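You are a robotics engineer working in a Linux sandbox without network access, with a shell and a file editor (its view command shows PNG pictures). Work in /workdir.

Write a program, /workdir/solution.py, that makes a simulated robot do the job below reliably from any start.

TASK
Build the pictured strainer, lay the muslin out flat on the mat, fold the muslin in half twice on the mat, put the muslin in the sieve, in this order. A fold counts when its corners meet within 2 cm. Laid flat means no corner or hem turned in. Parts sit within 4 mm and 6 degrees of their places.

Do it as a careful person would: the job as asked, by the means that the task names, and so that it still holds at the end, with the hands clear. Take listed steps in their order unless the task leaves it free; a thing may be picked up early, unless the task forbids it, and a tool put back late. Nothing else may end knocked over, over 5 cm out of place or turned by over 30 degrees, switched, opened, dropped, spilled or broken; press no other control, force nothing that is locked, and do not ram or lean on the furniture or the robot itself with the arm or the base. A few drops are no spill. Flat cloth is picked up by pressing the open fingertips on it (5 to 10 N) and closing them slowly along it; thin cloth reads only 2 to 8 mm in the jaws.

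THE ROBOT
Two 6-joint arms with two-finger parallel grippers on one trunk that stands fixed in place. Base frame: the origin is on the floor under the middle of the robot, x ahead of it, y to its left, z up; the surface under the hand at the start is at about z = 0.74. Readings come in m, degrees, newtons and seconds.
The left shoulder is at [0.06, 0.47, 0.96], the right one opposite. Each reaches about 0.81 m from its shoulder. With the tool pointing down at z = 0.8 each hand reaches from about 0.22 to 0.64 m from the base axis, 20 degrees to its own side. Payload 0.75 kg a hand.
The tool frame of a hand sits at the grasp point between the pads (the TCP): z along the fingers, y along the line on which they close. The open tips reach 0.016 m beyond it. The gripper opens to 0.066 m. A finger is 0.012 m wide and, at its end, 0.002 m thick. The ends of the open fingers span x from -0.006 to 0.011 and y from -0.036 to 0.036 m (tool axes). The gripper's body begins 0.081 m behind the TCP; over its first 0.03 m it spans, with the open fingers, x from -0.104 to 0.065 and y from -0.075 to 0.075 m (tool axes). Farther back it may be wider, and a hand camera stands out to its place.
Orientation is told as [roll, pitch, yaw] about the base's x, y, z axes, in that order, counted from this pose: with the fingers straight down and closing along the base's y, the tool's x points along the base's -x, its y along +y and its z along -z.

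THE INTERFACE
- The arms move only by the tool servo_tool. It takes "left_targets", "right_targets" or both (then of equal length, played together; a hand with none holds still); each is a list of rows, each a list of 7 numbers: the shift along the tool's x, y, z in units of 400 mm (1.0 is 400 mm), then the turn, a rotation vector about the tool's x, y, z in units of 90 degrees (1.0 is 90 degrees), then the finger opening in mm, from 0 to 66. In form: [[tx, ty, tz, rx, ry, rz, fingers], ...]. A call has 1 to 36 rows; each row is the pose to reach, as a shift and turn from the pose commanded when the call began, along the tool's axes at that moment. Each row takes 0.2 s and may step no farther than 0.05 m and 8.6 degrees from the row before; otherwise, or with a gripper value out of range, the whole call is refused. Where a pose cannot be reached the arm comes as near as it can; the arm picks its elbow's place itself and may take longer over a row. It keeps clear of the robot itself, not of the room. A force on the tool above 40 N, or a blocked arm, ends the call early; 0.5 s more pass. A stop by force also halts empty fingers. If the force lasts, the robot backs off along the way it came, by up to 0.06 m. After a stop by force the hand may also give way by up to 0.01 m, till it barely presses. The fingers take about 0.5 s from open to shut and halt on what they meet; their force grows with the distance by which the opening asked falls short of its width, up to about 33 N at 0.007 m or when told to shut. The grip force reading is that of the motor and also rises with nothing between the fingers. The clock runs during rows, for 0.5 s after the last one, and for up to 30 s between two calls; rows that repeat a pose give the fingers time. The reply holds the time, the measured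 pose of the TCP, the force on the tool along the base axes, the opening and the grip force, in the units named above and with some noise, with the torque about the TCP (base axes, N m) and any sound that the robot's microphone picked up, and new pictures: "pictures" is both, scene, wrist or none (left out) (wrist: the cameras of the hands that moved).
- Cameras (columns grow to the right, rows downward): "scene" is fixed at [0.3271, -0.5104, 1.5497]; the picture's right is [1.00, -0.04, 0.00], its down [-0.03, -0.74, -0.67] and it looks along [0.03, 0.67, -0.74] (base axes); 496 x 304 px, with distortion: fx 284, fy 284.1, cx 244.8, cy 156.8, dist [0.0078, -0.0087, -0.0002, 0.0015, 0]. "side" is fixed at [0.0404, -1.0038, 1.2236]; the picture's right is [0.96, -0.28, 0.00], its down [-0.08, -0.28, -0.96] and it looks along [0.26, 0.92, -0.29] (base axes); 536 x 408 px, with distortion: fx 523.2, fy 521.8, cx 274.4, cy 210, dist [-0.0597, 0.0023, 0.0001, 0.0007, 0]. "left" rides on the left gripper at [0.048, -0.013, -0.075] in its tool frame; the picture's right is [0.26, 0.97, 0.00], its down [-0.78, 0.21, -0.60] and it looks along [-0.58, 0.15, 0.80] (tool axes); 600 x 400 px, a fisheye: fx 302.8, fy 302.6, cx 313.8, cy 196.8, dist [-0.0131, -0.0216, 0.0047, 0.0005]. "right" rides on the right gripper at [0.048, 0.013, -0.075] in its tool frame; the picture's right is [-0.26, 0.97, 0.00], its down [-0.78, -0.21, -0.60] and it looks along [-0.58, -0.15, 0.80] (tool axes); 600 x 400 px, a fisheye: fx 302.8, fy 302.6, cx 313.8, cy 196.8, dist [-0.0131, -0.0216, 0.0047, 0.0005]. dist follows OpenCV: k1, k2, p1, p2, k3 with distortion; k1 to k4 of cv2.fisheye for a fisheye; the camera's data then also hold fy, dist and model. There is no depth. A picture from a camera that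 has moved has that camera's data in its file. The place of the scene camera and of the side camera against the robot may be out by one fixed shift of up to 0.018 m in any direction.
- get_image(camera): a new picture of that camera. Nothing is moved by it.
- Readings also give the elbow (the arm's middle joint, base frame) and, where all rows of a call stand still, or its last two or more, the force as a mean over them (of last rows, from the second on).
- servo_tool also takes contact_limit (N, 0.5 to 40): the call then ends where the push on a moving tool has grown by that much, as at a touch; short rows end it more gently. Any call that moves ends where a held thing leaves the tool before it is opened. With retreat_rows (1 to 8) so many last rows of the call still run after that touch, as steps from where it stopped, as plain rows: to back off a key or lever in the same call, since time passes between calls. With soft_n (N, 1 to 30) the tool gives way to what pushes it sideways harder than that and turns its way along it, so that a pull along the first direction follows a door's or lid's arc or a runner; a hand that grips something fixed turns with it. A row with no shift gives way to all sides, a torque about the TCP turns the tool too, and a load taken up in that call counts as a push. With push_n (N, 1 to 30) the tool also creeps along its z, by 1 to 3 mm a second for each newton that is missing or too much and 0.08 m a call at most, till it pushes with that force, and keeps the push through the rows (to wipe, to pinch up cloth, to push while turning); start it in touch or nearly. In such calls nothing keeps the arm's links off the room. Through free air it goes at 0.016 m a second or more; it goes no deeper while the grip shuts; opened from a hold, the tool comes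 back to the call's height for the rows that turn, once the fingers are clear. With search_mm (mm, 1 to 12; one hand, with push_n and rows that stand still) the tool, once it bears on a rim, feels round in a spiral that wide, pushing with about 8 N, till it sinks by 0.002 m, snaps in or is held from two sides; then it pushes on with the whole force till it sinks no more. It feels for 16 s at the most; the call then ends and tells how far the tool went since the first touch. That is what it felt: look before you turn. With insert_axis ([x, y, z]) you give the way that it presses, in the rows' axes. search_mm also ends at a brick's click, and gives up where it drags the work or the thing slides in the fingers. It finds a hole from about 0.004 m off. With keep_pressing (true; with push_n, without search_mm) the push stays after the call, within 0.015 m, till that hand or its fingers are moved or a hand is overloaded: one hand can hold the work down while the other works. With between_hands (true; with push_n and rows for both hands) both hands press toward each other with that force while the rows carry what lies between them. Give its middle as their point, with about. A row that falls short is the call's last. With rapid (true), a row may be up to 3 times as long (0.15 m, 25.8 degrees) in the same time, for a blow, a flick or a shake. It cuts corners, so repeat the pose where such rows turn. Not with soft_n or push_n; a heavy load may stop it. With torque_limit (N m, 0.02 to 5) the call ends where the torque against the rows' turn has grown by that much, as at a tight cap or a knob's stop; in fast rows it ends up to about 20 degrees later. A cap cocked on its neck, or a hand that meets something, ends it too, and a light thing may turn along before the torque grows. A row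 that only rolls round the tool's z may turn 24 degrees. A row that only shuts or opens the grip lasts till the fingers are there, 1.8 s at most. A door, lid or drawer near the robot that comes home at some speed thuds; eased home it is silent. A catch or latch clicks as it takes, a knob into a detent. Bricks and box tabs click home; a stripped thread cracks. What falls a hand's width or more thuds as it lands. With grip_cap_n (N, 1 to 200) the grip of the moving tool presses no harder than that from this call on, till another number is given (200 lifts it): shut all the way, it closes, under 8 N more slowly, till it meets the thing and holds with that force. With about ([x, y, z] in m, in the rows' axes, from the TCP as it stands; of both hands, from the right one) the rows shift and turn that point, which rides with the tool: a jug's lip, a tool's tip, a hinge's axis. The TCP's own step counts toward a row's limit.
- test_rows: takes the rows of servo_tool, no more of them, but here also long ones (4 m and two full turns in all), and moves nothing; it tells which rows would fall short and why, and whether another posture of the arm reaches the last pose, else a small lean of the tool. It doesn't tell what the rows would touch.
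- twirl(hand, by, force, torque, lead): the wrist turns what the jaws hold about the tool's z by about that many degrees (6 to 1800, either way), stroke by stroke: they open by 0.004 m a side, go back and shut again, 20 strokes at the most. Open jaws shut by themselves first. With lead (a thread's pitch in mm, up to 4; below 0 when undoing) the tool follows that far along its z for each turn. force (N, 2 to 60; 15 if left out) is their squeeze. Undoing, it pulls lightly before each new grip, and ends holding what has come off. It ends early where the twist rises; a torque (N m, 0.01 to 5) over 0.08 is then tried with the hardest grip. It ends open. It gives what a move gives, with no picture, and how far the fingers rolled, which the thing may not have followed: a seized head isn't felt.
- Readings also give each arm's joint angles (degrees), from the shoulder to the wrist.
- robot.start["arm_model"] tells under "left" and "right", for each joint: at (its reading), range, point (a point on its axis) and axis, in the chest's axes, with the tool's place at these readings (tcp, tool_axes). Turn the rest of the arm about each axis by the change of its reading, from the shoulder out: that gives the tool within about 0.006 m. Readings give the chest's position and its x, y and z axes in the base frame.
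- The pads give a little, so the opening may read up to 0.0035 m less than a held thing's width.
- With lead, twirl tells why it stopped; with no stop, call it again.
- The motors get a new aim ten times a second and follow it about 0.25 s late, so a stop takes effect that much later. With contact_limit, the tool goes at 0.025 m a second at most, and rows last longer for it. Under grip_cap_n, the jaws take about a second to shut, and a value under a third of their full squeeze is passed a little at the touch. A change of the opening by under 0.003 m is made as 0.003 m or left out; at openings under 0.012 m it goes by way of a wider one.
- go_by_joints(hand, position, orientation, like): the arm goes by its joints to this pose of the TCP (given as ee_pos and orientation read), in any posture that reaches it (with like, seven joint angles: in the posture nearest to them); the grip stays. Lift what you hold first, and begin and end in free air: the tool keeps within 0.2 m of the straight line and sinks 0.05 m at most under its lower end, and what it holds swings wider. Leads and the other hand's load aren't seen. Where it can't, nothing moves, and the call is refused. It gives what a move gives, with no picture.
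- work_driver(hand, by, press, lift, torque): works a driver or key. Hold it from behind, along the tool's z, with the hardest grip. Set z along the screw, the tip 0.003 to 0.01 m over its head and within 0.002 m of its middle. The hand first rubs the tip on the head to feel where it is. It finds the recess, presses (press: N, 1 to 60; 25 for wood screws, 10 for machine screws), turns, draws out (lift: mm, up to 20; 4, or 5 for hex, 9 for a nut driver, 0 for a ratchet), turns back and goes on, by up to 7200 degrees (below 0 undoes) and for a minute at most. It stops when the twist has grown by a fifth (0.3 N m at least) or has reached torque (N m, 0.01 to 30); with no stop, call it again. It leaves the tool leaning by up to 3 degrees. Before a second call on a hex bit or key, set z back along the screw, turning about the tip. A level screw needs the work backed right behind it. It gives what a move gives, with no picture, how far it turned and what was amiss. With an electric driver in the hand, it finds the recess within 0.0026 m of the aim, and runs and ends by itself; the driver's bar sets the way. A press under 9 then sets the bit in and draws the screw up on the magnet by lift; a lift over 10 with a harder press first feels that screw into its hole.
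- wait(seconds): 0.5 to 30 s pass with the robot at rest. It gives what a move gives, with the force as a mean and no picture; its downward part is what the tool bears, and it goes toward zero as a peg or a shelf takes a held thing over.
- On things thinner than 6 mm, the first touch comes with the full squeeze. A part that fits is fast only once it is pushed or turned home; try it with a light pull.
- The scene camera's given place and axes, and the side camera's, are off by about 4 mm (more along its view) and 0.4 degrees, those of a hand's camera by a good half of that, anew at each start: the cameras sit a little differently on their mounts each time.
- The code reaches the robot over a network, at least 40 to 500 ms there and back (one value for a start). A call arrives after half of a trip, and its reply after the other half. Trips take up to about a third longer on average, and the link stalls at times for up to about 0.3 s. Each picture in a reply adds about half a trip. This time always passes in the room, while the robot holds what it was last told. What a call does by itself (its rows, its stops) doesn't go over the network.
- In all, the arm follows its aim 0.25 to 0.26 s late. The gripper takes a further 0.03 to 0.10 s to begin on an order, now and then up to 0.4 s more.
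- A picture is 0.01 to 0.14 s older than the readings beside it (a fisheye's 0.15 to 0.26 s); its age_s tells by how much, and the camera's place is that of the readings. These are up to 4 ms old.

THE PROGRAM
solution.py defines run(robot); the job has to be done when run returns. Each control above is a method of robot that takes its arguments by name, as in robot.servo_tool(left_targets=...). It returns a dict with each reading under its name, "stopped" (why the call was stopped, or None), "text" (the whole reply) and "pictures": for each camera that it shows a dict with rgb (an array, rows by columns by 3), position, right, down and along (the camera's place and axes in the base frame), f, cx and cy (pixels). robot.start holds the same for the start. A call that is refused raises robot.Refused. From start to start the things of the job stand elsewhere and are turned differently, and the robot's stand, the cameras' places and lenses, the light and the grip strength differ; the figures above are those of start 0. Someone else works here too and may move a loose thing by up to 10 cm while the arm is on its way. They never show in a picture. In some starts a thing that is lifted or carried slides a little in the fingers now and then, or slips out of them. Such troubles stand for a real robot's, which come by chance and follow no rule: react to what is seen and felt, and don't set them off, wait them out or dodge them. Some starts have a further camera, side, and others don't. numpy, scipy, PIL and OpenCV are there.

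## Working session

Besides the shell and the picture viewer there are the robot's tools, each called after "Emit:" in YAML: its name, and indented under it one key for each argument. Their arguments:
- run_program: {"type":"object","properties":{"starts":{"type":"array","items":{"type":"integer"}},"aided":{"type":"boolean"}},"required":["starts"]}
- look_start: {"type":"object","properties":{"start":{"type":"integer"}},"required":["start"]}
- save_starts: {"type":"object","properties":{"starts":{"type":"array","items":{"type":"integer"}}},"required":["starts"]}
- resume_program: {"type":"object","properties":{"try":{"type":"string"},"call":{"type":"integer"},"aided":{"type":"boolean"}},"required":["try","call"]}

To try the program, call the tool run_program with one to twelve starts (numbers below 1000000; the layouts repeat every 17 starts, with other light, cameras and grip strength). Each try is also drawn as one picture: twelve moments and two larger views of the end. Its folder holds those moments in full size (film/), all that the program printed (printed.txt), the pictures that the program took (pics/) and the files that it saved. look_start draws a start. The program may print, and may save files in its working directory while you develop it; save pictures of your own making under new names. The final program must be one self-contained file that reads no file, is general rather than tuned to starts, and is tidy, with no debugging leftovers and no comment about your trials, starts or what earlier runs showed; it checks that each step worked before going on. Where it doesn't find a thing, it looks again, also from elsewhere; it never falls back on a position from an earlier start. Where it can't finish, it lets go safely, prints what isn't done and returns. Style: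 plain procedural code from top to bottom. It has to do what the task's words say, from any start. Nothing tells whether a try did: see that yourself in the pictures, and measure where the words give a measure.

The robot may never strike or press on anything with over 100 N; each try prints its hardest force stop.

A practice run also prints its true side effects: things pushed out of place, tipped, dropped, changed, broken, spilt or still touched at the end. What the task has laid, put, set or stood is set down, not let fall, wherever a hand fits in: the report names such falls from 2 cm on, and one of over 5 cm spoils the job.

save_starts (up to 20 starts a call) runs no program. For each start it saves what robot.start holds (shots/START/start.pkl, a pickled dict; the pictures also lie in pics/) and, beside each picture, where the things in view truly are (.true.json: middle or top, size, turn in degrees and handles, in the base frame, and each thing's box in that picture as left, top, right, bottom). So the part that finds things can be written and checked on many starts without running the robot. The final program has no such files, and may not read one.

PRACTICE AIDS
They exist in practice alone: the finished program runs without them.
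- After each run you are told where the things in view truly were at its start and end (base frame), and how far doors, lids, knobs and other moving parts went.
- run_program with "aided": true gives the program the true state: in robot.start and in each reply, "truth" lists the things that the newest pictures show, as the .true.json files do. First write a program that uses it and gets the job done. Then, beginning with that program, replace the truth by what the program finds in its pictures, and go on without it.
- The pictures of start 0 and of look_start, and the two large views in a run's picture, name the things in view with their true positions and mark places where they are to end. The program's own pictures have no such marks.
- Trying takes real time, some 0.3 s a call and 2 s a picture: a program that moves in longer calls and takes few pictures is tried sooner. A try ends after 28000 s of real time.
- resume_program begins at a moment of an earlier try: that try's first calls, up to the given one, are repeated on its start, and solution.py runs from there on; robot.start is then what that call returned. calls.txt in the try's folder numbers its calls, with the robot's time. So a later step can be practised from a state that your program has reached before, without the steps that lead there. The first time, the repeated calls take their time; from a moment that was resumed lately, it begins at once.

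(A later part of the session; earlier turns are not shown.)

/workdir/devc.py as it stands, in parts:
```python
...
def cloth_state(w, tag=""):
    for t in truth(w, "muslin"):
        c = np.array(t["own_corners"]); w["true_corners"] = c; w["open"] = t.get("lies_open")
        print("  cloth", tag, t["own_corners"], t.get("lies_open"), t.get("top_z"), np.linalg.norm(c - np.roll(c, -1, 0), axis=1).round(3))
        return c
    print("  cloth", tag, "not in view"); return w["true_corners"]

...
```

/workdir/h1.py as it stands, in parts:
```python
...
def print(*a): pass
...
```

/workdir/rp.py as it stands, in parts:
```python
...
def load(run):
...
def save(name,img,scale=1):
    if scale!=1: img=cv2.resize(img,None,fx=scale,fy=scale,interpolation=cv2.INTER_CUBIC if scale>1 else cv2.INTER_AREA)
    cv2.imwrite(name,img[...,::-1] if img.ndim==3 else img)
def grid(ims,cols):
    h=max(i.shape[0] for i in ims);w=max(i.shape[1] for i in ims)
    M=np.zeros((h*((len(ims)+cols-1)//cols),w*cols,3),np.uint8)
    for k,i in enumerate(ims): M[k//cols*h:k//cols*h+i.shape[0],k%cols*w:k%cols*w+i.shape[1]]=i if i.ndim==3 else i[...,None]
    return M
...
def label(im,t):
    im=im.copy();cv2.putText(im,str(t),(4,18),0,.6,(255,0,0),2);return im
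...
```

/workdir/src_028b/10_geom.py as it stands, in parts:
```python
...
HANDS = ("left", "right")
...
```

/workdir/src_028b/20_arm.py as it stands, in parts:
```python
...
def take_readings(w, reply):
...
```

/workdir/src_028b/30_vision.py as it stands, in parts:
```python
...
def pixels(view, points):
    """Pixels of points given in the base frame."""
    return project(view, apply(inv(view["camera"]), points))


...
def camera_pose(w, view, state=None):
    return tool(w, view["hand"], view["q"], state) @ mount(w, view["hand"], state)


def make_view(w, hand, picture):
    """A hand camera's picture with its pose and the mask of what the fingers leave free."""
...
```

Emit:
run_program:
  starts: [17,18,19,20,21,22,23,24,25,26,27,28]
  aided: true

```text
start 17: the program ran to its end; ended at 1183 s after 403 calls; force stops 0; side effects: none; picture: runs/029_start17/film.png
truly, at the start (base frame, m): strainer base middle [0.334, 0.348, 0.748], turned -89.0 degrees; drip dish middle [0.591, 0.543, 0.76], turned -85.0 degrees; catch can middle [0.506, 0.57, 0.774], turned -85.0 degrees; strainer post middle [0.512, 0.686, 0.81], turned -85.0 degrees; strainer post middle [0.516, 0.642, 0.81], turned -85.0 degrees; strainer post middle [0.572, 0.692, 0.81], turned -85.0 degrees; strainer post middle [0.576, 0.647, 0.81], turned -85.0 degrees; tin hopper middle [0.332, 0.662, 0.784], turned -89.0 degrees; sieve middle [0.544, 0.367, 0.757], turned -97.0 degrees; muslin middle [0.555, -0.253, 0.754], its own corners [[0.544, -0.183, 0.741], [0.49, -0.228, 0.741], [0.584, -0.291, 0.767], [0.629, -0.221, 0.741]], 22% lying open; mat top [0.409, 0.009, 0.744], turned -74.0 degrees; sieve top [0.544, 0.367, 0.744], turned -97.0 degrees; mat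 middle [0.409, 0.009, 0.742], turned -74.0 degrees; hopper board middle [0.332, 0.662, 0.772], turned -89.0 degrees; leg board middle [0.549, 0.604, 0.75], turned -85.0 degrees
truly, at the end (base frame, m): strainer base middle [0.334, 0.348, 0.748], turned -89.0 degrees; drip dish middle [0.334, 0.348, 0.756], turned -82.0 degrees; catch can middle [0.336, 0.347, 0.774], turned -92.0 degrees; strainer post middle [0.276, 0.241, 0.806], turned -85.0 degrees; strainer post middle [0.271, 0.453, 0.806], turned -85.0 degrees; strainer post middle [0.396, 0.244, 0.806], turned -86.0 degrees; strainer post middle [0.391, 0.455, 0.806], turned -63.0 degrees; tin hopper middle [0.333, 0.348, 0.836], turned -89.0 degrees; sieve middle [0.332, 0.348, 0.876], turned -89.0 degrees; muslin middle [0.337, 0.361, 0.88], its own corners [[0.296, 0.396, 0.871], [0.368, 0.431, 0.906], [0.314, 0.445, 0.885], [0.294, 0.406, 0.874]], 20% lying open; mat top [0.409, 0.007, 0.744], turned -74.0 degrees; sieve top [0.332, 0.348, 0.863], turned -89.0 degrees; hopper board middle [0.332, 0.662, 0.772], turned -89.0 degrees
wall 3786 cpu 64 3 1183.2]   cloth end [[0.296, 0.396, 0.871], [0.368, 0.431, 0.906], [0.314, 0.445, 0.885], [0.294, 0.406, 0.874]] 0.2 0.911 [0.087 0.06  0.045 0.011]

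start 18: the program ran to its end; ended at 1209 s after 438 calls; force stops 4, the hardest at 53 N; side effects: none; picture: runs/029_start18/film.png
truly, at the start (base frame, m): strainer base middle [0.338, 0.353, 0.748], turned -87.0 degrees; drip dish middle [0.583, 0.548, 0.76], turned -91.0 degrees; catch can middle [0.502, 0.585, 0.774], turned -91.0 degrees; strainer post middle [0.521, 0.7, 0.81], turned -91.0 degrees; strainer post middle [0.52, 0.655, 0.81], turned -91.0 degrees; strainer post middle [0.581, 0.699, 0.81], turned -91.0 degrees; strainer post middle [0.58, 0.654, 0.81], turned -91.0 degrees; tin hopper middle [0.335, 0.661, 0.784], turned -85.0 degrees; sieve middle [0.57, 0.355, 0.757], turned -97.0 degrees; muslin middle [0.555, -0.253, 0.754], its own corners [[0.544, -0.183, 0.741], [0.49, -0.228, 0.741], [0.584, -0.291, 0.767], [0.629, -0.221, 0.741]], 22% lying open; mat top [0.404, 0.049, 0.744], turned -87.0 degrees; sieve top [0.57, 0.355, 0.744], turned -97.0 degrees; mat middle [0.404, 0.049, 0.742], turned -87.0 degrees; hopper board middle [0.335, 0.661, 0.772], turned -85.0 degrees; yellow t-shirt middle [0.542, 0.881, 0.773], its own corners (two of the hem, then the upper outer ends) [[0.557, 0.925, 0.741], [0.562, 0.87, 0.741], [0.561, 0.782, 0.741], [0.491, 0.926, 0.741]], the middle of its top edge [0.54, 0.851, 0.797], 19% lying open
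truly, at the end (base frame, m): strainer base middle [0.338, 0.353, 0.748], turned -87.0 degrees; drip dish middle [0.338, 0.353, 0.756], turned -90.0 degrees; catch can middle [0.339, 0.352, 0.774], turned -91.0 degrees; strainer post middle [0.273, 0.456, 0.806], turned -93.0 degrees; strainer post middle [0.286, 0.258, 0.808], turned -102.0 degrees; strainer post middle [0.393, 0.462, 0.806], turned -93.0 degrees; strainer post middle [0.402, 0.251, 0.806], turned -92.0 degrees; tin hopper middle [0.326, 0.681, 0.784], turned -85.0 degrees; sieve middle [0.614, 0.31, 0.757], turned -95.0 degrees; muslin middle [0.403, 0.039, 0.745], its own corners [[0.294, -0.09, 0.745], [0.527, -0.06, 0.746], [0.512, 0.172, 0.756], [0.271, 0.147, 0.753]], 98% lying open; mat top [0.404, 0.05, 0.744], turned -87.0 degrees; sieve top [0.614, 0.31, 0.744], turned -95.0 degrees; mat middle [0.404, 0.05, 0.742], turned -87.0 degrees; leaflet middle [0.882, 0.262, 0.873], turned -82.0 degrees
wall 4055 cpu 66 [438 1209.2] LATE

start 19: the program ran to its end; ended at 852 s after 287 calls; force stops 0; side effects: none; picture: runs/029_start19/film.png
truly, at the start (base frame, m): strainer base middle [0.298, 0.404, 0.748], turned -93.0 degrees; drip dish middle [0.596, 0.55, 0.76], turned -85.0 degrees; catch can middle [0.511, 0.578, 0.774], turned -85.0 degrees; strainer post middle [0.517, 0.694, 0.81], turned -85.0 degrees; strainer post middle [0.521, 0.649, 0.81], turned -85.0 degrees; strainer post middle [0.577, 0.699, 0.81], turned -85.0 degrees; strainer post middle [0.581, 0.654, 0.81], turned -85.0 degrees; tin hopper middle [0.342, 0.697, 0.784], turned -93.0 degrees; sieve middle [0.535, 0.376, 0.757], turned -98.0 degrees; muslin middle [0.555, -0.253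, 0.754], its own corners [[0.544, -0.183, 0.741], [0.49, -0.228, 0.741], [0.584, -0.291, 0.767], [0.629, -0.221, 0.741]], 22% lying open; mat top [0.41, 0.046, 0.744], turned -109.0 degrees; sieve top [0.535, 0.376, 0.744], turned -98.0 degrees; mat middle [0.41, 0.046, 0.742], turned -109.0 degrees; hopper board middle [0.342, 0.697, 0.772], turned -93.0 degrees
truly, at the end (base frame, m): strainer base middle [0.298, 0.404, 0.748], turned -93.0 degrees; drip dish middle [0.298, 0.403, 0.756], turned -81.0 degrees; catch can middle [0.298, 0.404, 0.774], turned -83.0 degrees; strainer post middle [0.233, 0.301, 0.806], turned -84.0 degrees; strainer post middle [0.244, 0.512, 0.806], turned -77.0 degrees; strainer post middle [0.352, 0.295, 0.806], turned -84.0 degrees; strainer post middle [0.369, 0.497, 0.807], turned -78.0 degrees; tin hopper middle [0.344, 0.65, 0.784], turned -90.0 degrees; sieve middle [0.535, 0.376, 0.757], turned -98.0 degrees; muslin middle [0.417, 0.049, 0.75], its own corners [[0.293, 0.047, 0.748], [0.488, 0.147, 0.762], [0.472, 0.141, 0.745], [0.312, 0.034, 0.744]], 41% lying open; mat top [0.41, 0.046, 0.744], turned -109.0 degrees; sieve top [0.535, 0.376, 0.744], turned -98.0 degrees; mat middle [0.41, 0.046, 0.742], turned -109.0 degrees
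wall 2402 cpu 70 [287 851.9] checkpoint seen

start 20: the program ran to its end; ended at 850 s after 269 calls; force stops 0; side effects: none; picture: runs/029_start20/film.png
truly, at the start (base frame, m): strainer base middle [0.322, 0.379, 0.748], turned -101.0 degrees; drip dish middle [0.576, 0.545, 0.76], turned -90.0 degrees; catch can middle [0.494, 0.58, 0.774], turned -90.0 degrees; strainer post middle [0.51, 0.695, 0.81], turned -90.0 degrees; strainer post middle [0.51, 0.65, 0.81], turned -90.0 degrees; strainer post middle [0.57, 0.695, 0.81], turned -90.0 degrees; strainer post middle [0.57, 0.65, 0.81], turned -90.0 degrees; tin hopper middle [0.322, 0.697, 0.784], turned -91.0 degrees; sieve middle [0.553, 0.385, 0.757], turned -94.0 degrees; muslin middle [0.555, -0.253, 0.754], its own corners [[0.544, -0.183, 0.741], [0.49, -0.228, 0.741], [0.584, -0.291, 0.767], [0.629, -0.221, 0.741]], 22% lying open; mat top [0.428, 0.028, 0.744], turned -97.0 degrees; sieve top [0.553, 0.385, 0.744], turned -94.0 degrees; mat middle [0.428, 0.028, 0.742], turned -97.0 degrees; hopper board middle [0.322, 0.697, 0.772], turned -91.0 degrees; leg board middle [0.54, 0.61, 0.75], turned -90.0 degrees
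truly, at the end (base frame, m): strainer base middle [0.322, 0.379, 0.748], turned -101.0 degrees; drip dish middle [0.323, 0.379, 0.756], turned -89.0 degrees; catch can middle [0.323, 0.378, 0.774], turned -90.0 degrees; strainer post middle [0.282, 0.494, 0.806], turned -90.0 degrees; strainer post middle [0.244, 0.286, 0.806], turned -89.0 degrees; strainer post middle [0.4, 0.472, 0.806], turned -92.0 degrees; strainer post middle [0.361, 0.264, 0.806], turned -91.0 degrees; tin hopper middle [0.323, 0.38, 0.836], turned -101.0 degrees; sieve middle [0.324, 0.381, 0.876], turned -101.0 degrees; muslin middle [0.358, 0.04, 0.756], its own corners [[0.258, -0.012, 0.746], [0.434, 0.063, 0.751], [0.345, 0.11, 0.757], [0.266, 0.003, 0.745]], 34% lying open; mat top [0.428, 0.027, 0.744], turned -97.0 degrees; sieve top [0.324, 0.381, 0.863], turned -101.0 degrees; mat middle [0.428, 0.027, 0.742], turned -97.0 degrees
wall 2516 cpu 56 [269 849.4] FOLD1 False

start 21: the program ran to its end; ended at 1287 s after 461 calls; force stops 0; side effects: none; picture: runs/029_start21/film.png
truly, at the start (base frame, m): strainer base middle [0.309, 0.37, 0.748], turned -89.0 degrees; drip dish middle [0.579, 0.554, 0.76], turned -90.0 degrees; catch can middle [0.497, 0.589, 0.774], turned -90.0 degrees; strainer post middle [0.513, 0.704, 0.81], turned -90.0 degrees; strainer post middle [0.513, 0.659, 0.81], turned -90.0 degrees; strainer post middle [0.573, 0.704, 0.81], turned -90.0 degrees; strainer post middle [0.573, 0.659, 0.81], turned -90.0 degrees; tin hopper middle [0.344, 0.689, 0.784], turned -92.0 degrees; sieve middle [0.535, 0.37, 0.757], turned -85.0 degrees; muslin middle [0.555, -0.253, 0.754], its own corners [[0.544, -0.183, 0.741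], [0.49, -0.228, 0.741], [0.584, -0.291, 0.767], [0.629, -0.221, 0.741]], 22% lying open; mat top [0.417, 0.051, 0.744], turned -101.0 degrees; sieve top [0.535, 0.37, 0.744], turned -85.0 degrees; mat middle [0.417, 0.051, 0.742], turned -101.0 degrees; hopper board middle [0.344, 0.689, 0.772], turned -92.0 degrees; yellow t-shirt middle [0.542, 0.881, 0.773], its own corners (two of the hem, then the upper outer ends) [[0.557, 0.925, 0.741], [0.562, 0.87, 0.741], [0.561, 0.782, 0.741], [0.491, 0.926, 0.741]], the middle of its top edge [0.54, 0.851, 0.797], 19% lying open
truly, at the end (base frame, m): strainer base middle [0.308, 0.372, 0.748], turned -90.0 degrees; drip dish middle [0.309, 0.371, 0.756], turned -96.0 degrees; catch can middle [0.308, 0.373, 0.774], turned -90.0 degrees; strainer post middle [0.247, 0.478, 0.806], turned -75.0 degrees; strainer post middle [0.248, 0.266, 0.806], turned -100.0 degrees; strainer post middle [0.367, 0.479, 0.806], turned -104.0 degrees; strainer post middle [0.369, 0.267, 0.806], turned -105.0 degrees; tin hopper middle [0.308, 0.373, 0.836], turned -90.0 degrees; sieve middle [0.307, 0.375, 0.876], turned -89.0 degrees; muslin middle [0.432, 0.073, 0.746], its own corners [[0.348, 0.216, 0.75], [0.574, 0.145, 0.748], [0.528, -0.016, 0.746], [0.301, 0.034, 0.754]], 87% lying open; mat top [0.423, 0.073, 0.744], turned -101.0 degrees; sieve top [0.307, 0.375, 0.863], turned -89.0 degrees; mat middle [0.423, 0.073, 0.742], turned -101.0 degrees; leaflet middle [0.882, 0.347, 0.873], turned -92.0 degrees
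wall 4089 cpu 64 [461 1286.6] LATE

start 22: the program ran to its end; ended at 1286 s after 438 calls; force stops 0; side effects: none; picture: runs/029_start22/film.png
truly, at the start (base frame, m): strainer base middle [0.332, 0.385, 0.748], turned -89.0 degrees; drip dish middle [0.584, 0.542, 0.76], turned -94.0 degrees; catch can middle [0.504, 0.583, 0.774], turned -94.0 degrees; strainer post middle [0.528, 0.697, 0.81], turned -94.0 degrees; strainer post middle [0.525, 0.652, 0.81], turned -94.0 degrees; strainer post middle [0.588, 0.692, 0.81], turned -94.0 degrees; strainer post middle [0.585, 0.647, 0.81], turned -94.0 degrees; tin hopper middle [0.314, 0.655, 0.784], turned -90.0 degrees; sieve middle [0.532, 0.363, 0.757], turned -87.0 degrees; muslin middle [0.555, -0.253, 0.754], its own corners [[0.544, -0.183, 0.741], [0.49, -0.228, 0.741], [0.584, -0.291, 0.767], [0.629, -0.221, 0.741]], 22% lying open; mat top [0.396, 0.011, 0.744], turned -77.0 degrees; sieve top [0.532, 0.363, 0.744], turned -87.0 degrees; mat middle [0.396, 0.011, 0.742], turned -77.0 degrees; hopper board middle [0.314, 0.655, 0.772], turned -90.0 degrees; yellow t-shirt middle [0.542, 0.881, 0.773], its own corners (two of the hem, then the upper outer ends) [[0.557, 0.925, 0.741], [0.562, 0.87, 0.741], [0.561, 0.782, 0.741], [0.491, 0.926, 0.741]], the middle of its top edge [0.54, 0.851, 0.797], 19% lying open
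truly, at the end (base frame, m): strainer base middle [0.332, 0.385, 0.748], turned -89.0 degrees; drip dish middle [0.333, 0.385, 0.756], turned -97.0 degrees; catch can middle [0.334, 0.385, 0.774], turned -93.0 degrees; strainer post middle [0.27, 0.49, 0.806], turned -92.0 degrees; strainer post middle [0.273, 0.278, 0.806], turned -94.0 degrees; strainer post middle [0.391, 0.491, 0.806], turned -95.0 degrees; strainer post middle [0.394, 0.28, 0.806], turned -94.0 degrees; tin hopper middle [0.332, 0.385, 0.836], turned -89.0 degrees; sieve middle [0.331, 0.385, 0.876], turned -89.0 degrees; muslin middle [0.346, 0.402, 0.873], its own corners [[0.331, 0.449, 0.892], [0.323, 0.454, 0.878], [0.324, 0.466, 0.907], [0.332, 0.468, 0.9]], 22% lying open; mat top [0.393, 0.003, 0.744], turned -78.0 degrees; sieve top [0.331, 0.385, 0.863], turned -89.0 degrees; hopper board middle [0.314, 0.655, 0.772], turned -90.0 degrees; leg board middle [0.549, 0.609, 0.75], turned -94.0 degrees
wall 3915 cpu 67 38 1285.8]   cloth end [[0.331, 0.449, 0.892], [0.323, 0.454, 0.878], [0.324, 0.466, 0.907], [0.332, 0.468, 0.9]] 0.22 0.907 [0.017 0.031 0.011 0.021]

start 23: the program ran to its end; ended at 1037 s after 393 calls; force stops 0; side effects: none; picture: runs/029_start23/film.png
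truly, at the start (base frame, m): strainer base middle [0.317, 0.357, 0.748], turned -92.0 degrees; drip dish middle [0.571, 0.547, 0.76], turned -94.0 degrees; catch can middle [0.492, 0.589, 0.774], turned -94.0 degrees; strainer post middle [0.517, 0.702, 0.81], turned -94.0 degrees; strainer post middle [0.513, 0.657, 0.81], turned -94.0 degrees; strainer post middle [0.577, 0.697, 0.81], turned -94.0 degrees; strainer post middle [0.573, 0.653, 0.81], turned -94.0 degrees; tin hopper middle [0.335, 0.638, 0.784], turned -90.0 degrees; sieve middle [0.534, 0.366, 0.757], turned -75.0 degrees; muslin middle [0.555, -0.253, 0.754], its own corners [[0.544, -0.183, 0.741], [0.49, -0.228, 0.741], [0.584, -0.291, 0.767], [0.629, -0.221, 0.741]], 22% lying open; mat top [0.397, 0.057, 0.744], turned -89.0 degrees; sieve top [0.534, 0.366, 0.744], turned -75.0 degrees; mat middle [0.397, 0.057, 0.742], turned -89.0 degrees; hopper board middle [0.335, 0.638, 0.772], turned -90.0 degrees; leg board middle [0.54, 0.615, 0.75], turned -94.0 degrees
truly, at the end (base frame, m): strainer base middle [0.317, 0.357, 0.748], turned -92.0 degrees; drip dish middle [0.317, 0.359, 0.756], turned -94.0 degrees; catch can middle [0.319, 0.357, 0.774], turned -92.0 degrees; strainer post middle [0.261, 0.465, 0.806], turned -96.0 degrees; strainer post middle [0.254, 0.253, 0.806], turned -94.0 degrees; strainer post middle [0.381, 0.462, 0.806], turned -94.0 degrees; strainer post middle [0.374, 0.249, 0.806], turned -94.0 degrees; tin hopper middle [0.318, 0.357, 0.836], turned -92.0 degrees; sieve middle [0.319, 0.359, 0.876], turned -92.0 degrees; muslin middle [0.381, 0.081, 0.751], its own corners [[0.402, 0.196, 0.748], [0.273, 0.068, 0.751], [0.293, 0.078, 0.745], [0.421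, 0.171, 0.745]], 42% lying open; mat top [0.4, 0.055, 0.744], turned -89.0 degrees; sieve top [0.319, 0.359, 0.863], turned -92.0 degrees; mat middle [0.4, 0.055, 0.742], turned -89.0 degrees
wall 3379 cpu 60 [393 1036.8] checkpoint seen

start 24: the program ran to its end; ended at 1188 s after 436 calls; force stops 0; side effects: none; picture: runs/029_start24/film.png
truly, at the start (base frame, m): strainer base middle [0.304, 0.397, 0.748], turned -94.0 degrees; drip dish middle [0.576, 0.545, 0.76], turned -90.0 degrees; catch can middle [0.494, 0.58, 0.774], turned -90.0 degrees; strainer post middle [0.51, 0.695, 0.81], turned -90.0 degrees; strainer post middle [0.51, 0.65, 0.81], turned -90.0 degrees; strainer post middle [0.57, 0.695, 0.81], turned -90.0 degrees; strainer post middle [0.57, 0.65, 0.81], turned -90.0 degrees; tin hopper middle [0.308, 0.692, 0.784], turned -86.0 degrees; sieve middle [0.514, 0.369, 0.757], turned -96.0 degrees; muslin middle [0.555, -0.253, 0.754], its own corners [[0.544, -0.183, 0.741], [0.49, -0.228, 0.741], [0.584, -0.291, 0.767], [0.629, -0.221, 0.741]], 22% lying open; mat top [0.42, 0.081, 0.744], turned -88.0 degrees; sieve top [0.514, 0.369, 0.744], turned -96.0 degrees; mat middle [0.42, 0.081, 0.742], turned -88.0 degrees; hopper board middle [0.308, 0.692, 0.772], turned -86.0 degrees; leg board middle [0.54, 0.61, 0.75], turned -90.0 degrees
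truly, at the end (base frame, m): strainer base middle [0.304, 0.397, 0.748], turned -94.0 degrees; drip dish middle [0.306, 0.397, 0.756], turned -87.0 degrees; catch can middle [0.306, 0.397, 0.774], turned -90.0 degrees; strainer post middle [0.251, 0.507, 0.806], turned -90.0 degrees; strainer post middle [0.238, 0.295, 0.806], turned -91.0 degrees; strainer post middle [0.37, 0.499, 0.806], turned -89.0 degrees; strainer post middle [0.357, 0.288, 0.806], turned -89.0 degrees; tin hopper middle [0.306, 0.692, 0.784], turned -84.0 degrees; sieve middle [0.514, 0.369, 0.757], turned -96.0 degrees; muslin middle [0.53, 0.371, 0.751], its own corners [[0.486, 0.426, 0.765], [0.523, 0.448, 0.758], [0.468, 0.425, 0.755], [0.502, 0.407, 0.744]], 25% lying open; mat top [0.414, 0.079, 0.744], turned -88.0 degrees; sieve top [0.514, 0.369, 0.744], turned -96.0 degrees; leg board middle [0.54, 0.61, 0.75], turned -90.0 degrees; leaflet middle [0.837, 0.277, 0.873], turned -92.0 degrees; mat middle [0.414, 0.079, 0.742], turned -88.0 degrees; hopper board middle [0.308, 0.692, 0.772], turned -87.0 degrees
wall 3735 cpu 69  1187.7]   cloth end [[0.486, 0.426, 0.765], [0.523, 0.448, 0.758], [0.468, 0.425, 0.755], [0.502, 0.407, 0.744]] 0.25 0.786 [0.044 0.06  0.04  0.033]

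start 25: the program ran to its end; ended at 1189 s after 362 calls; force stops 0; side effects: none; picture: runs/029_start25/film.png
truly, at the start (base frame, m): strainer base middle [0.311, 0.392, 0.748], turned -99.0 degrees; drip dish middle [0.596, 0.557, 0.76], turned -85.0 degrees; catch can middle [0.511, 0.585, 0.774], turned -85.0 degrees; strainer post middle [0.518, 0.701, 0.81], turned -85.0 degrees; strainer post middle [0.522, 0.656, 0.81], turned -85.0 degrees; strainer post middle [0.578, 0.706, 0.81], turned -85.0 degrees; strainer post middle [0.582, 0.661, 0.81], turned -85.0 degrees; tin hopper middle [0.318, 0.679, 0.784], turned -96.0 degrees; sieve middle [0.545, 0.365, 0.757], turned -104.0 degrees; muslin middle [0.555, -0.253, 0.754], its own corners [[0.544, -0.183, 0.741], [0.49, -0.228, 0.741], [0.584, -0.291, 0.767], [0.629, -0.221, 0.741]], 22% lying open; mat top [0.381, 0.051, 0.744], turned -83.0 degrees; sieve top [0.545, 0.365, 0.744], turned -104.0 degrees; mat middle [0.381, 0.051, 0.742], turned -83.0 degrees; hopper board middle [0.318, 0.679, 0.772], turned -96.0 degrees; yellow t-shirt middle [0.542, 0.881, 0.773], its own corners (two of the hem, then the upper outer ends) [[0.557, 0.925, 0.741], [0.562, 0.87, 0.741], [0.561, 0.782, 0.741], [0.491, 0.926, 0.741]], the middle of its top edge [0.54, 0.851, 0.797], 19% lying open
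truly, at the end (base frame, m): strainer base middle [0.312, 0.392, 0.748], turned -99.0 degrees; drip dish middle [0.313, 0.39, 0.756], turned -78.0 degrees; catch can middle [0.312, 0.391, 0.774], turned -84.0 degrees; strainer post middle [0.236, 0.297, 0.806], turned -86.0 degrees; strainer post middle [0.269, 0.506, 0.806], turned -85.0 degrees; strainer post middle [0.354, 0.278, 0.806], turned -85.0 degrees; strainer post middle [0.388, 0.487, 0.806], turned -85.0 degrees; tin hopper middle [0.312, 0.392, 0.836], turned -99.0 degrees; sieve middle [0.313, 0.393, 0.876], turned -98.0 degrees; muslin middle [0.316, 0.391, 0.873], its own corners [[0.254, 0.417, 0.895], [0.273, 0.434, 0.871], [0.264, 0.454, 0.865], [0.313, 0.422, 0.863]], 27% lying open; mat top [0.381, 0.051, 0.744], turned -83.0 degrees; sieve top [0.313, 0.393, 0.863], turned -98.0 degrees; hopper board middle [0.318, 0.679, 0.772], turned -96.0 degrees; leg board middle [0.553, 0.618, 0.75], turned -85.0 degrees
wall 3782 cpu 88  1188.8]   cloth end [[0.254, 0.417, 0.895], [0.273, 0.434, 0.871], [0.264, 0.454, 0.865], [0.313, 0.422, 0.863]] 0.27 0.902 [0.035 0.023 0.059 0.067]

start 26: the program ran to its end; ended at 1275 s after 419 calls; force stops 0; side effects: none; picture: runs/029_start26/film.png
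truly, at the start (base frame, m): strainer base middle [0.334, 0.371, 0.748], turned -91.0 degrees; drip dish middle [0.575, 0.546, 0.76], turned -89.0 degrees; catch can middle [0.492, 0.58, 0.774], turned -89.0 degrees; strainer post middle [0.507, 0.695, 0.81], turned -89.0 degrees; strainer post middle [0.507, 0.65, 0.81], turned -89.0 degrees; strainer post middle [0.567, 0.696, 0.81], turned -89.0 degrees; strainer post middle [0.567, 0.651, 0.81], turned -89.0 degrees; tin hopper middle [0.324, 0.645, 0.784], turned -79.0 degrees; sieve middle [0.54, 0.351, 0.757], turned -93.0 degrees; muslin middle [0.555, -0.253, 0.754], its own corners [[0.544, -0.183, 0.741], [0.49, -0.228, 0.741], [0.584, -0.291, 0.767], [0.629, -0.221, 0.741]], 22% lying open; mat top [0.424, 0.059, 0.744], turned -97.0 degrees; sieve top [0.54, 0.351, 0.744], turned -93.0 degrees; mat middle [0.424, 0.059, 0.742], turned -97.0 degrees; hopper board middle [0.324, 0.645, 0.772], turned -79.0 degrees
truly, at the end (base frame, m): strainer base middle [0.334, 0.371, 0.748], turned -91.0 degrees; drip dish middle [0.335, 0.37, 0.756], turned -85.0 degrees; catch can middle [0.336, 0.371, 0.774], turned -86.0 degrees; strainer post middle [0.274, 0.266, 0.806], turned -88.0 degrees; strainer post middle [0.276, 0.478, 0.806], turned -88.0 degrees; strainer post middle [0.395, 0.476, 0.806], turned -88.0 degrees; strainer post middle [0.393, 0.265, 0.806], turned -88.0 degrees; tin hopper middle [0.323, 0.629, 0.784], turned -82.0 degrees; sieve middle [0.54, 0.351, 0.757], turned -93.0 degrees; muslin middle [0.441, 0.064, 0.748], its own corners [[0.308, -0.034, 0.754], [0.324, 0.142, 0.75], [0.549, 0.153, 0.777], [0.545, -0.05, 0.745]], 83% lying open; mat top [0.423, 0.063, 0.744], turned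 -96.0 degrees; sieve top [0.54, 0.351, 0.744], turned -93.0 degrees; mat middle [0.423, 0.063, 0.742], turned -96.0 degrees
wall 3987 cpu 70 [419 1274.9] LATE

start 27: the program ran to its end; ended at 1233 s after 427 calls; force stops 0; side effects: none; picture: runs/029_start27/film.png
truly, at the start (base frame, m): strainer base middle [0.316, 0.353, 0.748], turned -96.0 degrees; drip dish middle [0.576, 0.545, 0.76], turned -90.0 degrees; catch can middle [0.494, 0.58, 0.774], turned -90.0 degrees; strainer post middle [0.51, 0.695, 0.81], turned -90.0 degrees; strainer post middle [0.51, 0.65, 0.81], turned -90.0 degrees; strainer post middle [0.57, 0.695, 0.81], turned -90.0 degrees; strainer post middle [0.57, 0.65, 0.81], turned -90.0 degrees; tin hopper middle [0.343, 0.636, 0.784], turned -88.0 degrees; sieve middle [0.588, 0.359, 0.757], turned -87.0 degrees; muslin middle [0.555, -0.253, 0.754], its own corners [[0.544, -0.183, 0.741], [0.49, -0.228, 0.741], [0.584, -0.291, 0.767], [0.629, -0.221, 0.741]], 22% lying open; mat top [0.388, 0.019, 0.744], turned -101.0 degrees; sieve top [0.588, 0.359, 0.744], turned -87.0 degrees; mat middle [0.388, 0.019, 0.742], turned -101.0 degrees; hopper board middle [0.343, 0.636, 0.772], turned -88.0 degrees; leg board middle [0.54, 0.61, 0.75], turned -90.0 degrees
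truly, at the end (base frame, m): strainer base middle [0.316, 0.353, 0.748], turned -96.0 degrees; drip dish middle [0.315, 0.353, 0.756], turned -88.0 degrees; catch can middle [0.316, 0.353, 0.774], turned -88.0 degrees; strainer post middle [0.267, 0.464, 0.806], turned -92.0 degrees; strainer post middle [0.246, 0.254, 0.806], turned -90.0 degrees; strainer post middle [0.386, 0.453, 0.806], turned -90.0 degrees; strainer post middle [0.365, 0.241, 0.806], turned -93.0 degrees; tin hopper middle [0.316, 0.353, 0.836], turned -95.0 degrees; sieve middle [0.315, 0.355, 0.876], turned -96.0 degrees; muslin middle [0.397, -0.014, 0.745], its own corners [[0.494, -0.158, 0.745], [0.541, 0.077, 0.745], [0.3, 0.131, 0.749], [0.262, -0.104, 0.745]], 99% lying open; mat top [0.393, 0.002, 0.744], turned -101.0 degrees; sieve top [0.315, 0.355, 0.863], turned -96.0 degrees; mat middle [0.393, 0.002, 0.742], turned -101.0 degrees
wall 3900 cpu 62 [427 1232.6] LATE

start 28: the program ran to its end; ended at 1091 s after 368 calls; force stops 0; side effects: none; picture: runs/029_start28/film.png
truly, at the start (base frame, m): strainer base middle [0.317, 0.343, 0.748], turned -87.0 degrees; drip dish middle [0.597, 0.551, 0.76], turned -85.0 degrees; catch can middle [0.512, 0.578, 0.774], turned -85.0 degrees; strainer post middle [0.517, 0.694, 0.81], turned -85.0 degrees; strainer post middle [0.522, 0.649, 0.81], turned -85.0 degrees; strainer post middle [0.577, 0.7, 0.81], turned -85.0 degrees; strainer post middle [0.581, 0.655, 0.81], turned -85.0 degrees; tin hopper middle [0.341, 0.636, 0.784], turned -94.0 degrees; sieve middle [0.539, 0.364, 0.757], turned -79.0 degrees; muslin middle [0.555, -0.253, 0.754], its own corners [[0.544, -0.183, 0.741], [0.49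, -0.228, 0.741], [0.584, -0.291, 0.767], [0.629, -0.221, 0.741]], 22% lying open; mat top [0.423, 0.035, 0.744], turned -88.0 degrees; sieve top [0.539, 0.364, 0.744], turned -79.0 degrees; mat middle [0.423, 0.035, 0.742], turned -88.0 degrees; hopper board middle [0.341, 0.636, 0.772], turned -94.0 degrees; leg board middle [0.555, 0.612, 0.75], turned -85.0 degrees
truly, at the end (base frame, m): strainer base middle [0.318, 0.343, 0.748], turned -87.0 degrees; drip dish middle [0.318, 0.343, 0.756], turned -84.0 degrees; catch can middle [0.319, 0.343, 0.774], turned -82.0 degrees; strainer post middle [0.263, 0.235, 0.806], turned -81.0 degrees; strainer post middle [0.253, 0.446, 0.806], turned -85.0 degrees; strainer post middle [0.382, 0.24, 0.806], turned -87.0 degrees; strainer post middle [0.377, 0.333, 0.765], turned -2.0 degrees; tin hopper middle [0.336, 0.574, 0.784], turned -95.0 degrees; sieve middle [0.539, 0.364, 0.757], turned -79.0 degrees; muslin middle [0.411, 0.059, 0.751], its own corners [[0.307, 0.056, 0.744], [0.475, 0.139, 0.753], [0.444, 0.156, 0.769], [0.291, 0.066, 0.765]], 42% lying open; mat top [0.423, 0.035, 0.744], turned -88.0 degrees; sieve top [0.539, 0.364, 0.744], turned -79.0 degrees; mat middle [0.423, 0.035, 0.742], turned -88.0 degrees
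wall 3374 cpu 72 [368 1090.2] checkpoint seen
```

```bash
cd /workdir; for k in $(seq 17 28); do echo "== $k"; grep -hE "BUILT|GIVEUP|GiveUp|FLAT|FOLD|SIEVE|LATE|Error" runs/029_start$k/log.txt | sed 's/^\[ *\([0-9]*\) *\([0-9]*\)\.[0-9]\] /\2:/' | cut -c1-70 | tr '\n' ';'; echo; done; grep -h TRIAL runs/029_start*/log.txt | cut -d']' -f2- | sort | cut -c8-
```

```text
== 17
351:BUILT True;835:FLAT;887:FOLD1 True;1094:FOLD2 False;1128:FOLD2 False;1173:SIEVE True;
== 18
363:GIVEUP "on": "base", "at": (0, 0, 0.104), "depth": 0.011});    raise GiveUp("the %s does not sit in its place" % name);<run_path>.GiveUp: the hopper does not sit in its place;365:BUILT False;1209:LATE;
== 19
400:GIVEUP "on": "base", "at": (0, 0, 0.104), "depth": 0.011});    raise GiveUp("the %s does not sit in its place" % name);<run_path>.GiveUp: the hopper does not sit in its place;404:BUILT False;687:FLAT;740:FOLD1 True;
== 20
351:BUILT True;793:FLAT;849:FOLD1 False;
== 21
407:BUILT True;1286:LATE;
== 22
453:BUILT True;1148:FLAT;1196:FOLD1 True;1230:FOLD2 True;1275:SIEVE True;
== 23
351:BUILT True;851:FLAT;912:FOLD1 True;
== 24
377:GIVEUP "on": "base", "at": (0, 0, 0.104), "depth": 0.011});    raise GiveUp("the %s does not sit in its place" % name);<run_path>.GiveUp: the hopper does not sit in its place;379:BUILT False;991:FLAT;1037:FOLD1 False;1144:FOLD2 False;1180:SIEVE True;
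== 25
429:BUILT True;902:FLAT;952:FOLD1 True;1134:FOLD2 False;1181:SIEVE True;
== 26
404:GIVEUP "on": "base", "at": (0, 0, 0.104), "depth": 0.011});    raise GiveUp("the %s does not sit in its place" % name);<run_path>.GiveUp: the hopper does not sit in its place;407:BUILT False;628:FLAT;679:FOLD1 False;714:FOLD2 True;1274:LATE;
== 27
392:BUILT True;1232:LATE;
== 28
414:GIVEUP "on": "base", "at": (0, 0, 0.104), "depth": 0.011});    raise GiveUp("the %s does not sit in its place" % name);<run_path>.GiveUp: the hopper does not sit in its place;418:BUILT False;862:FLAT;914:FOLD1 True;
var 0 place 0 n 0 iron 0 pitch 6 jut -7 z0 [ 7. 12.] -> lower 57 upper 74 open 2.2 camera both
var 0 place 0 n 0 iron 1 pitch 3 jut 15 z0 [ 4. 11.] -> lower 50 upper 66 open 2.3 camera both
var 0 place 1 n 0 iron 0 pitch 3 jut 12 z0 [ 3. 18.] -> lower 79 upper 82 open 2.6 camera both
var 0 place 1 n 0 iron 1 pitch 3 jut 13 z0 [ 1. 10.] -> lower 69 upper 48 open 2.3 camera both
var 0 place 3 n 0 iron 1 pitch 3 jut -1 z0 [1. 1.] -> lower 56 upper 57 open 2.3 camera both
var 0 place 3 n 0 iron 1 pitch 3 jut -13 z0 [ 9. 15.] -> lower 50 upper 54 open 2.0 camera both
var 0 real n 1 jut -22 z0 [1. 3.] -> lower 1 upper 3 open 2.4 camera both
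var 0 real n 1 jut 25 z0 [ 1. 10.] -> lower 59 upper 34 open 2.3 camera LEFT
var 0 real n 2 jut 6 z0 [0. 8.] -> lower 70 upper 73 open 1.6 camera both
var 1 place 0 n 0 iron 0 pitch 2 jut -1 z0 [ 9. 10.] -> lower 57 upper 77 open 2.7 camera both
var 1 place 0 n 0 iron 0 pitch 5 jut 7 z0 [4. 3.] -> lower 58 upper 61 open 2.7 camera both
var 1 place 1 n 0 iron 0 pitch 2 jut -3 z0 [1. 6.] -> lower 53 upper 52 open 2.9 camera both
var 1 place 1 n 0 iron 1 pitch 2 jut 20 z0 [ 1. 10.] -> lower 51 upper 71 open 2.2 camera both
var 1 place 2 n 0 iron 0 pitch 5 jut -9 z0 [ 1. 21.] -> lower 40 upper 49 open 3.4 camera both
var 1 place 2 n 0 iron 1 pitch 5 jut 13 z0 [ 6. 23.] -> lower 48 upper 63 open 2.6 camera both
var 1 real n 1 jut 1 z0 [ 1. 12.] -> lower 53 upper 76 open 2.4 camera both
var 1 real n 1 jut 6 z0 [7. 9.] -> lower 73 upper 78 open 2.7 camera both
var 2 place 1 n 0 iron 1 pitch 1 jut 15 z0 [7. 5.] -> lower 76 upper 74 open 2.0 camera both
var 2 place 1 n 0 iron 1 pitch 1 jut 20 z0 [1. 6.] -> lower 76 upper 71 open 1.9 camera both
var 2 place 2 n 0 iron 0 pitch 1 jut -26 z0 [ 1. 17.] -> lower 1 upper 61 open 1.7 camera LEFT
var 2 place 2 n 1 iron 0 pitch 10 jut -25 z0 [ 0. 17.] -> lower 48 upper 73 open 2.6 camera both
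var 2 place 3 n 0 iron 0 pitch 1 jut -17 z0 [1. 1.] -> lower 38 upper 77 open 2.0 camera both
var 3 place 0 n 0 iron 0 pitch 0 jut 2 z0 [1. 5.] -> lower 49 upper 64 open 6.5 camera both
var 3 place 0 n 0 iron 1 pitch 0 jut 13 z0 [ 1. 11.] -> lower 44 upper 66 open 2.6 camera both
var 3 place 2 n 0 iron 0 pitch 0 jut -19 z0 [6. 7.] -> lower 5 upper 31 open 1.6 camera LEFT
var 3 place 2 n 0 iron 0 pitch 0 jut 8 z0 [ 2. 14.] -> lower 34 upper 57 open 2.7 camera both
var 3 place 2 n 1 iron 0 pitch 0 jut -5 z0 [5. 1.] -> lower 39 upper 37 open 2.3 camera both
var 3 place 3 n 0 iron 1 pitch 0 jut -36 z0 [6. 3.] -> lower 60 upper 61 open 2.6 camera both
var 3 real n 1 jut 20 z0 [ 3. 10.] -> lower 3 upper 6 open 7.9 camera both
```

```bash
cd /workdir; cat > s8.py <<'EOF'
"""flatten history: per look, action before it, measured share/gaps, true openness and corner errors"""
import sys,re,glob,ast,numpy as np
def cerr(c):
    c=np.array(c);best=None
    for o in (c,c[::-1]):
        z=(o[:,:2]-o[:,:2].mean(0))@[1,1j];
        for drop in range(4):
            k=[i for i in range(4) if i!=drop];id_=.24/2**.5*1j**np.arange(4);a=z[k]-z[k].mean();b=id_[k]-id_[k].mean();r=(a*b.conj()).sum();r/=abs(r)
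            e=np.abs(z-((id_-id_[k].mean())*r+z[k].mean()))
            if best is None or e.sum()<best.sum(): best=e if o is c else e[::-1]
    return best
for d in sorted(glob.glob(f'runs/{sys.argv[1]}_start*'),key=lambda d:int(d.split('start')[1])):
    k=d.split('start')[1]
    if len(sys.argv)>2 and k not in sys.argv[2:]: continue
    L=open(d+'/log.txt').read().split('\n');act='';out=[]
    for i,l in enumerate(L):
        t=l.split('] ',1)[-1]
        if t.startswith('plan '): act='F' if 'flip' in t else 'H' if 'True' in t else 'S'
        elif t.startswith('strokes'): act='m%d'%t.count("('")
        elif t.startswith('fold plan') or t.startswith('end turn') or t.startswith('TRIAL'): act='x'
        elif t.startswith('FLAT'): out.append('FLAT')
        elif t.startswith('seen '):
            if act=='x': act='';continue
            sh=float(t.split()[1]);g=[int(float(x)) for x in re.search(r'gaps \[(.*?)\]',t).group(1).split()]
            m=re.search(r'(\[\[.*\]\]) (\S+)',L[i+1]);c=ast.literal_eval(m.group(1))
            out.append('%s:%d'%(act or 'D',sh*100)+('/%d g%d e%d z%d'%(float(m.group(2))*100,max(g),cerr(c).max()*1e3,np.array(c)[:,2].max()*1e3-744) if sh>.9 else ''));act=''
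    print(k,' | '.join(out))
EOF
python3 s8.py 029
```

```text
17 D:21 | D:39 | S:86 | H:97/94 g18 e24 z15 | S:56 | H:97/93 g21 e30 z16 | H:101/96 g5 e19 z18 | m4:101/96 g8 e14 z18 | F:93/89 g19 e32 z20 | H:99/94 g6 e13 z6 | m4:104/98 g6 e7 z4 | FLAT
18 D:21 | D:33 | S:44 | H:46 | S:41 | S:60 | H:98/93 g12 e20 z8 | m4:89 | F:81 | H:100/96 g12 e21 z10 | m4:96/94 g17 e16 z8 | F:83 | H:104/99 g12 e9 z7 | m4:100/95 g16 e13 z7 | F:86 | H:96/92 g18 e22 z15 | m4:99/94 g14 e34 z13 | F:87
19 D:19 | D:34 | S:38 | H:96/94 g38 e47 z15 | H:100/95 g18 e19 z14 | m4:104/99 g3 e3 z6 | FLAT
20 D:21 | D:32 | S:74 | H:90/87 g27 e43 z6 | H:97/93 g16 e13 z15 | m4:96/91 g18 e22 z9 | F:85 | H:103/98 g6 e11 z9 | m4:104/98 g3 e3 z8 | FLAT
21 D:21 | D:27 | S:42 | S:41 | H:53 | H:92/87 g26 e58 z8 | H:100/96 g23 e39 z8 | m4:98/91 g37 e74 z7 | F:95/89 g33 e70 z9 | H:95/89 g35 e69 z11 | H:99/94 g22 e37 z10 | m4:103/98 g13 e10 z10 | F:91/87 g25 e39 z15 | H:93/88 g22 e37 z34 | H:91/86 g24 e45 z12 | H:92/86 g24 e41 z18 | H:90/86 g26 e45 z11 | H:91/87 g24 e44 z13 | H:91/86 g25 e45 z11
22 D:22 | D:32 | S:46 | H:101/97 g21 e44 z5 | m4:102/96 g21 e45 z5 | F:94/89 g32 e51 z19 | H:97/94 g28 e47 z14 | H:98/93 g23 e50 z14 | m4:99/94 g20 e38 z18 | F:93/89 g27 e45 z11 | H:104/99 g21 e32 z13 | m4:102/98 g22 e17 z10 | F:101/96 g11 e11 z3 | H:103/98 g7 e6 z8 | m4:104/99 g6 e6 z11 | FLAT
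23 D:21 | D:40 | H:67 | H:97/91 g16 e40 z14 | m4:92/88 g21 e29 z12 | F:93/88 g23 e46 z15 | H:98/93 g14 e25 z20 | m4:101/95 g6 e7 z15 | F:87 | H:101/94 g14 e23 z19 | m4:103/98 g5 e7 z14 | FLAT
24 D:20 | D:41 | H:71 | H:98/94 g22 e19 z12 | m4:91/88 g15 e15 z10 | F:89 | H:103/100 g22 e41 z19 | m4:104/98 g15 e12 z9 | F:103/98 g15 e11 z15 | m4:104/99 g16 e15 z15 | F:88 | H:104/98 g8 e7 z7 | H:105/100 g0 e4 z12 | m4:104/99 g1 e3 z13 | FLAT
25 D:22 | D:32 | H:49 | S:96/91 g21 e64 z9 | m4:93/88 g25 e75 z9 | F:92/86 g17 e44 z20 | H:106/100 g6 e6 z5 | H:106/99 g5 e8 z4 | H:105/99 g4 e7 z6 | m4:105/99 g4 e6 z4 | FLAT
26 D:20 | D:53 | S:71 | H:103/98 g5 e6 z10 | m4:106/100 g0 e5 z9 | FLAT | D:23 | D:32 | S:50 | H:48 | S:55 | H:97/93 g33 e48 z9 | H:102/97 g13 e25 z14 | m4:102/96 g14 e11 z13 | F:86 | H:86 | H:84
27 D:21 | D:28 | S:34 | H:57 | H:97/92 g16 e18 z4 | m4:99/96 g14 e10 z7 | F:89 | H:104/99 g7 e11 z6 | m4:101/96 g12 e11 z8 | F:91/86 g24 e51 z8 | H:92/87 g23 e48 z14 | H:94/89 g18 e41 z15 | m4:93/88 g15 e41 z8 | F:91/86 g17 e47 z14 | H:103/98 g3 e8 z9 | m4:101/96 g6 e12 z8 | F:89
28 D:21 | D:28 | H:71 | H:101/97 g7 e4 z10 | m4:101/96 g7 e14 z17 | F:87 | H:104/100 g2 e4 z10 | H:103/99 g4 e4 z10 | H:105/100 g1 e5 z11 | m4:105/99 g1 e4 z10 | FLAT
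```

```bash
cd /workdir; cat > m1.py <<'EOF'
"""montage of the overhead maps at each look: m1.py RUN START first count"""
import sys,glob,pickle,re,numpy as np,cv2
run,k=sys.argv[1:3];a,n=map(int,sys.argv[3:5]);fs=sorted(glob.glob(f'runs/{run}_start{k}/map_*.png'))[a:a+n]
ims=[cv2.imread(f) for f in fs];print([f[-7:-4] for f in fs],ims[0].shape)
EOF
python3 m1.py 029 21 0 30; ls runs/029_start21 | head -50 | tr '\n' ' '; ls runs/029_start21/pics | wc -l; sed -n 1,60p rp.py | cut -c1-240
```

```text
['164', '175', '192', '215', '234', '245', '273', '288', '303', '338', '353', '370', '385', '398', '413', '427', '442'] (347, 413, 3)
calls.txt ck_164.pkl ck_175.pkl ck_192.pkl ck_215.pkl ck_234.pkl ck_245.pkl ck_258.pkl ck_273.pkl ck_288.pkl ck_303.pkl ck_323.pkl ck_338.pkl ck_353.pkl ck_370.pkl ck_385.pkl ck_398.pkl ck_413.pkl ck_427.pkl ck_442.pkl film film.png log.pkl log.txt map_164.png map_175.png map_192.png map_215.png map_234.png map_245.png map_273.png map_288.png map_303.png map_338.png map_353.png map_370.png map_385.png map_398.png map_413.png map_427.png map_442.png pics printed.txt solution.py 186
"""load the library and logged runs offline"""
import glob, pickle, os, sys
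exec(''.join(open(f).read() for f in sorted(glob.glob('/workdir/src/[1-8]*.py'))))
np.set_printoptions(precision=4,suppress=True,linewidth=190)
def load(run):
    if not os.path.isdir(run): run=glob.glob(f'/workdir/runs/{run}*')[0]
    s,L=pickle.load(open(run+'/log.pkl','rb'))
    files={c:sorted(glob.glob(f'{run}/pics/*_{c}.png')) for c in('left','right','scene','side')}
    need={c:sum(c in r.get('pictures',{}) for r in [s]+[l[2] for l in L]) for c in files}
    files={c:f[len(f)-need[c]:] for c,f in files.items()}
    for r in [s]+[l[2] for l in L]:
        for c,p in r.get('pictures',{}).items():
            p['file']=files[c].pop(0);p['rgb']=cv2.imread(p['file'])[...,::-1].copy()
    return s,L
class Replay:
    class Refused(Exception): pass
    class End(BaseException): pass
    def __init__(s,run,upto=None): s.start,s.L=load(run);s.k=0;s.upto=upto or len(s.L)
    def __getattr__(s,name):
        def call(**k):
            if s.k>=s.upto: raise s.End('end')
            n,kk,r=s.L[s.k]
            if n!=name: raise s.End(f'diverged at {s.k}: {name} vs {n}')
            s.k+=1
            if 'refused' in r: raise s.Refused(r['refused'])
            return r
        return call
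def mmdeg(v): return np.r_[v[:3]*1e3,np.degrees(v[3:])].round(2)
def save(name,img,scale=1):
    if scale!=1: img=cv2.resize(img,None,fx=scale,fy=scale,interpolation=cv2.INTER_CUBIC if scale>1 else cv2.INTER_AREA)
    cv2.imwrite(name,img[...,::-1] if img.ndim==3 else img)
def grid(ims,cols):
    h=max(i.shape[0] for i in ims);w=max(i.shape[1] for i in ims)
    M=np.zeros((h*((len(ims)+cols-1)//cols),w*cols,3),np.uint8)
    for k,i in enumerate(ims): M[k//cols*h:k//cols*h+i.shape[0],k%cols*w:k%cols*w+i.shape[1]]=i if i.ndim==3 else i[...,None]
    return M
def draw(view,T,E,im=None,col=(255,0,0),sc=1):
    im=cv2.resize(view['rgb'],None,fx=sc,fy=sc,interpolation=cv2.INTER_CUBIC) if im is None else im
    for u in project(view,apply(T,E[:,:3])): cv2.circle(im,tuple(int(round((v+.5)*sc-.5)) for v in u),1 if sc>1.5 else 0,col,-1)
    return im
def label(im,t):
    im=im.copy();cv2.putText(im,str(t),(4,18),0,.6,(255,0,0),2);return im
def world_at(run,call,ck=None):
    """w with the filter of the last checkpoint at or before the call (or the given one), and the views taken up to it"""
    s,L=load(run); cks=sorted(glob.glob(run+'/ck_*.pkl')); f=[c for c in cks if int(c[-7:-4])<=(call if ck is None else ck)][-1]
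    w=pickle.load(open(f,'rb')); w['quiet']=True; views={}
    for k,(n,a,r) in enumerate(L[:call+1]):
        if 'refused' in r: continue
        if 'left_ee_pos' in r: take_readings(w,r)
        for h in HANDS:
            if h in r.get('pictures',{}): views[k,h]=make_view(w,h,r['pictures'][h]); views[k,h]['truth']=r.get('truth')
    return w,views,L
```

```bash
cd /workdir; cat > m1.py <<'EOF'
"""montage of overhead views at each look, true corners marked: m1.py RUN START:first:count ..."""
import sys
from rp import *
import re,ast
run=sys.argv[1];ims=[]
for spec in sys.argv[2:]:
    k,a,n=map(int,spec.split(':'));d=f'runs/{run}_start{k}';s,L=load(d);cks=sorted(glob.glob(d+'/ck_*.pkl'))
    for f in cks[a:a+n]:
        c=int(f[-7:-4]);w=pickle.load(open(f,'rb'));V=[]
        j=max(i for i in range(c) if any(h in L[i][2].get('pictures',{}) for h in HANDS));r=L[j][2];take_readings(w,r)
        for h in HANDS:
            if h in r['pictures']: V.append(make_view(w,h,r['pictures'][h]))
        v=V[-1];v['camera']=camera_pose(w,v);t=[t for t in r['truth'] if t['name']=='muslin'][0];m=np.array(t['centre']);N=290;S=.37
        g=np.stack(np.meshgrid(np.linspace(S/2,-S/2,N),np.linspace(S/2,-S/2,N),indexing='ij'),-1);P=np.concatenate([g+m[:2],np.full((N,N,1),.746)],-1)
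        uv=pixels(v,P.reshape(-1,3)).reshape(N,N,2).astype(np.float32);im=cv2.remap(v['rgb'],uv[...,0],uv[...,1],cv2.INTER_CUBIC).astype(float)
        hi=np.percentile(im[...,0],97);im=np.ascontiguousarray((255*np.clip((im/hi),0,1.03)**3/1.1).astype(np.uint8))
        for i,p in enumerate(t['own_corners']):
            u=((m[:2]+S/2-p[:2])/S*N).astype(int)[::-1];cv2.drawMarker(im,tuple(map(int,u)),(255,0,255),cv2.MARKER_TILTED_CROSS,6);cv2.putText(im,'%d:%d'%(i,p[2]*1e3-744),(int(u[0])+4,int(u[1])-3),0,.38,(255,60,0),1)
        ims.append(label(im,f'{k} c{c}'))
save('v/m.png',grid(ims,6))
EOF
python3 m1.py 029 21:5:12 18:6:12
```

```text
(no output)
```

View /workdir/v/m.png

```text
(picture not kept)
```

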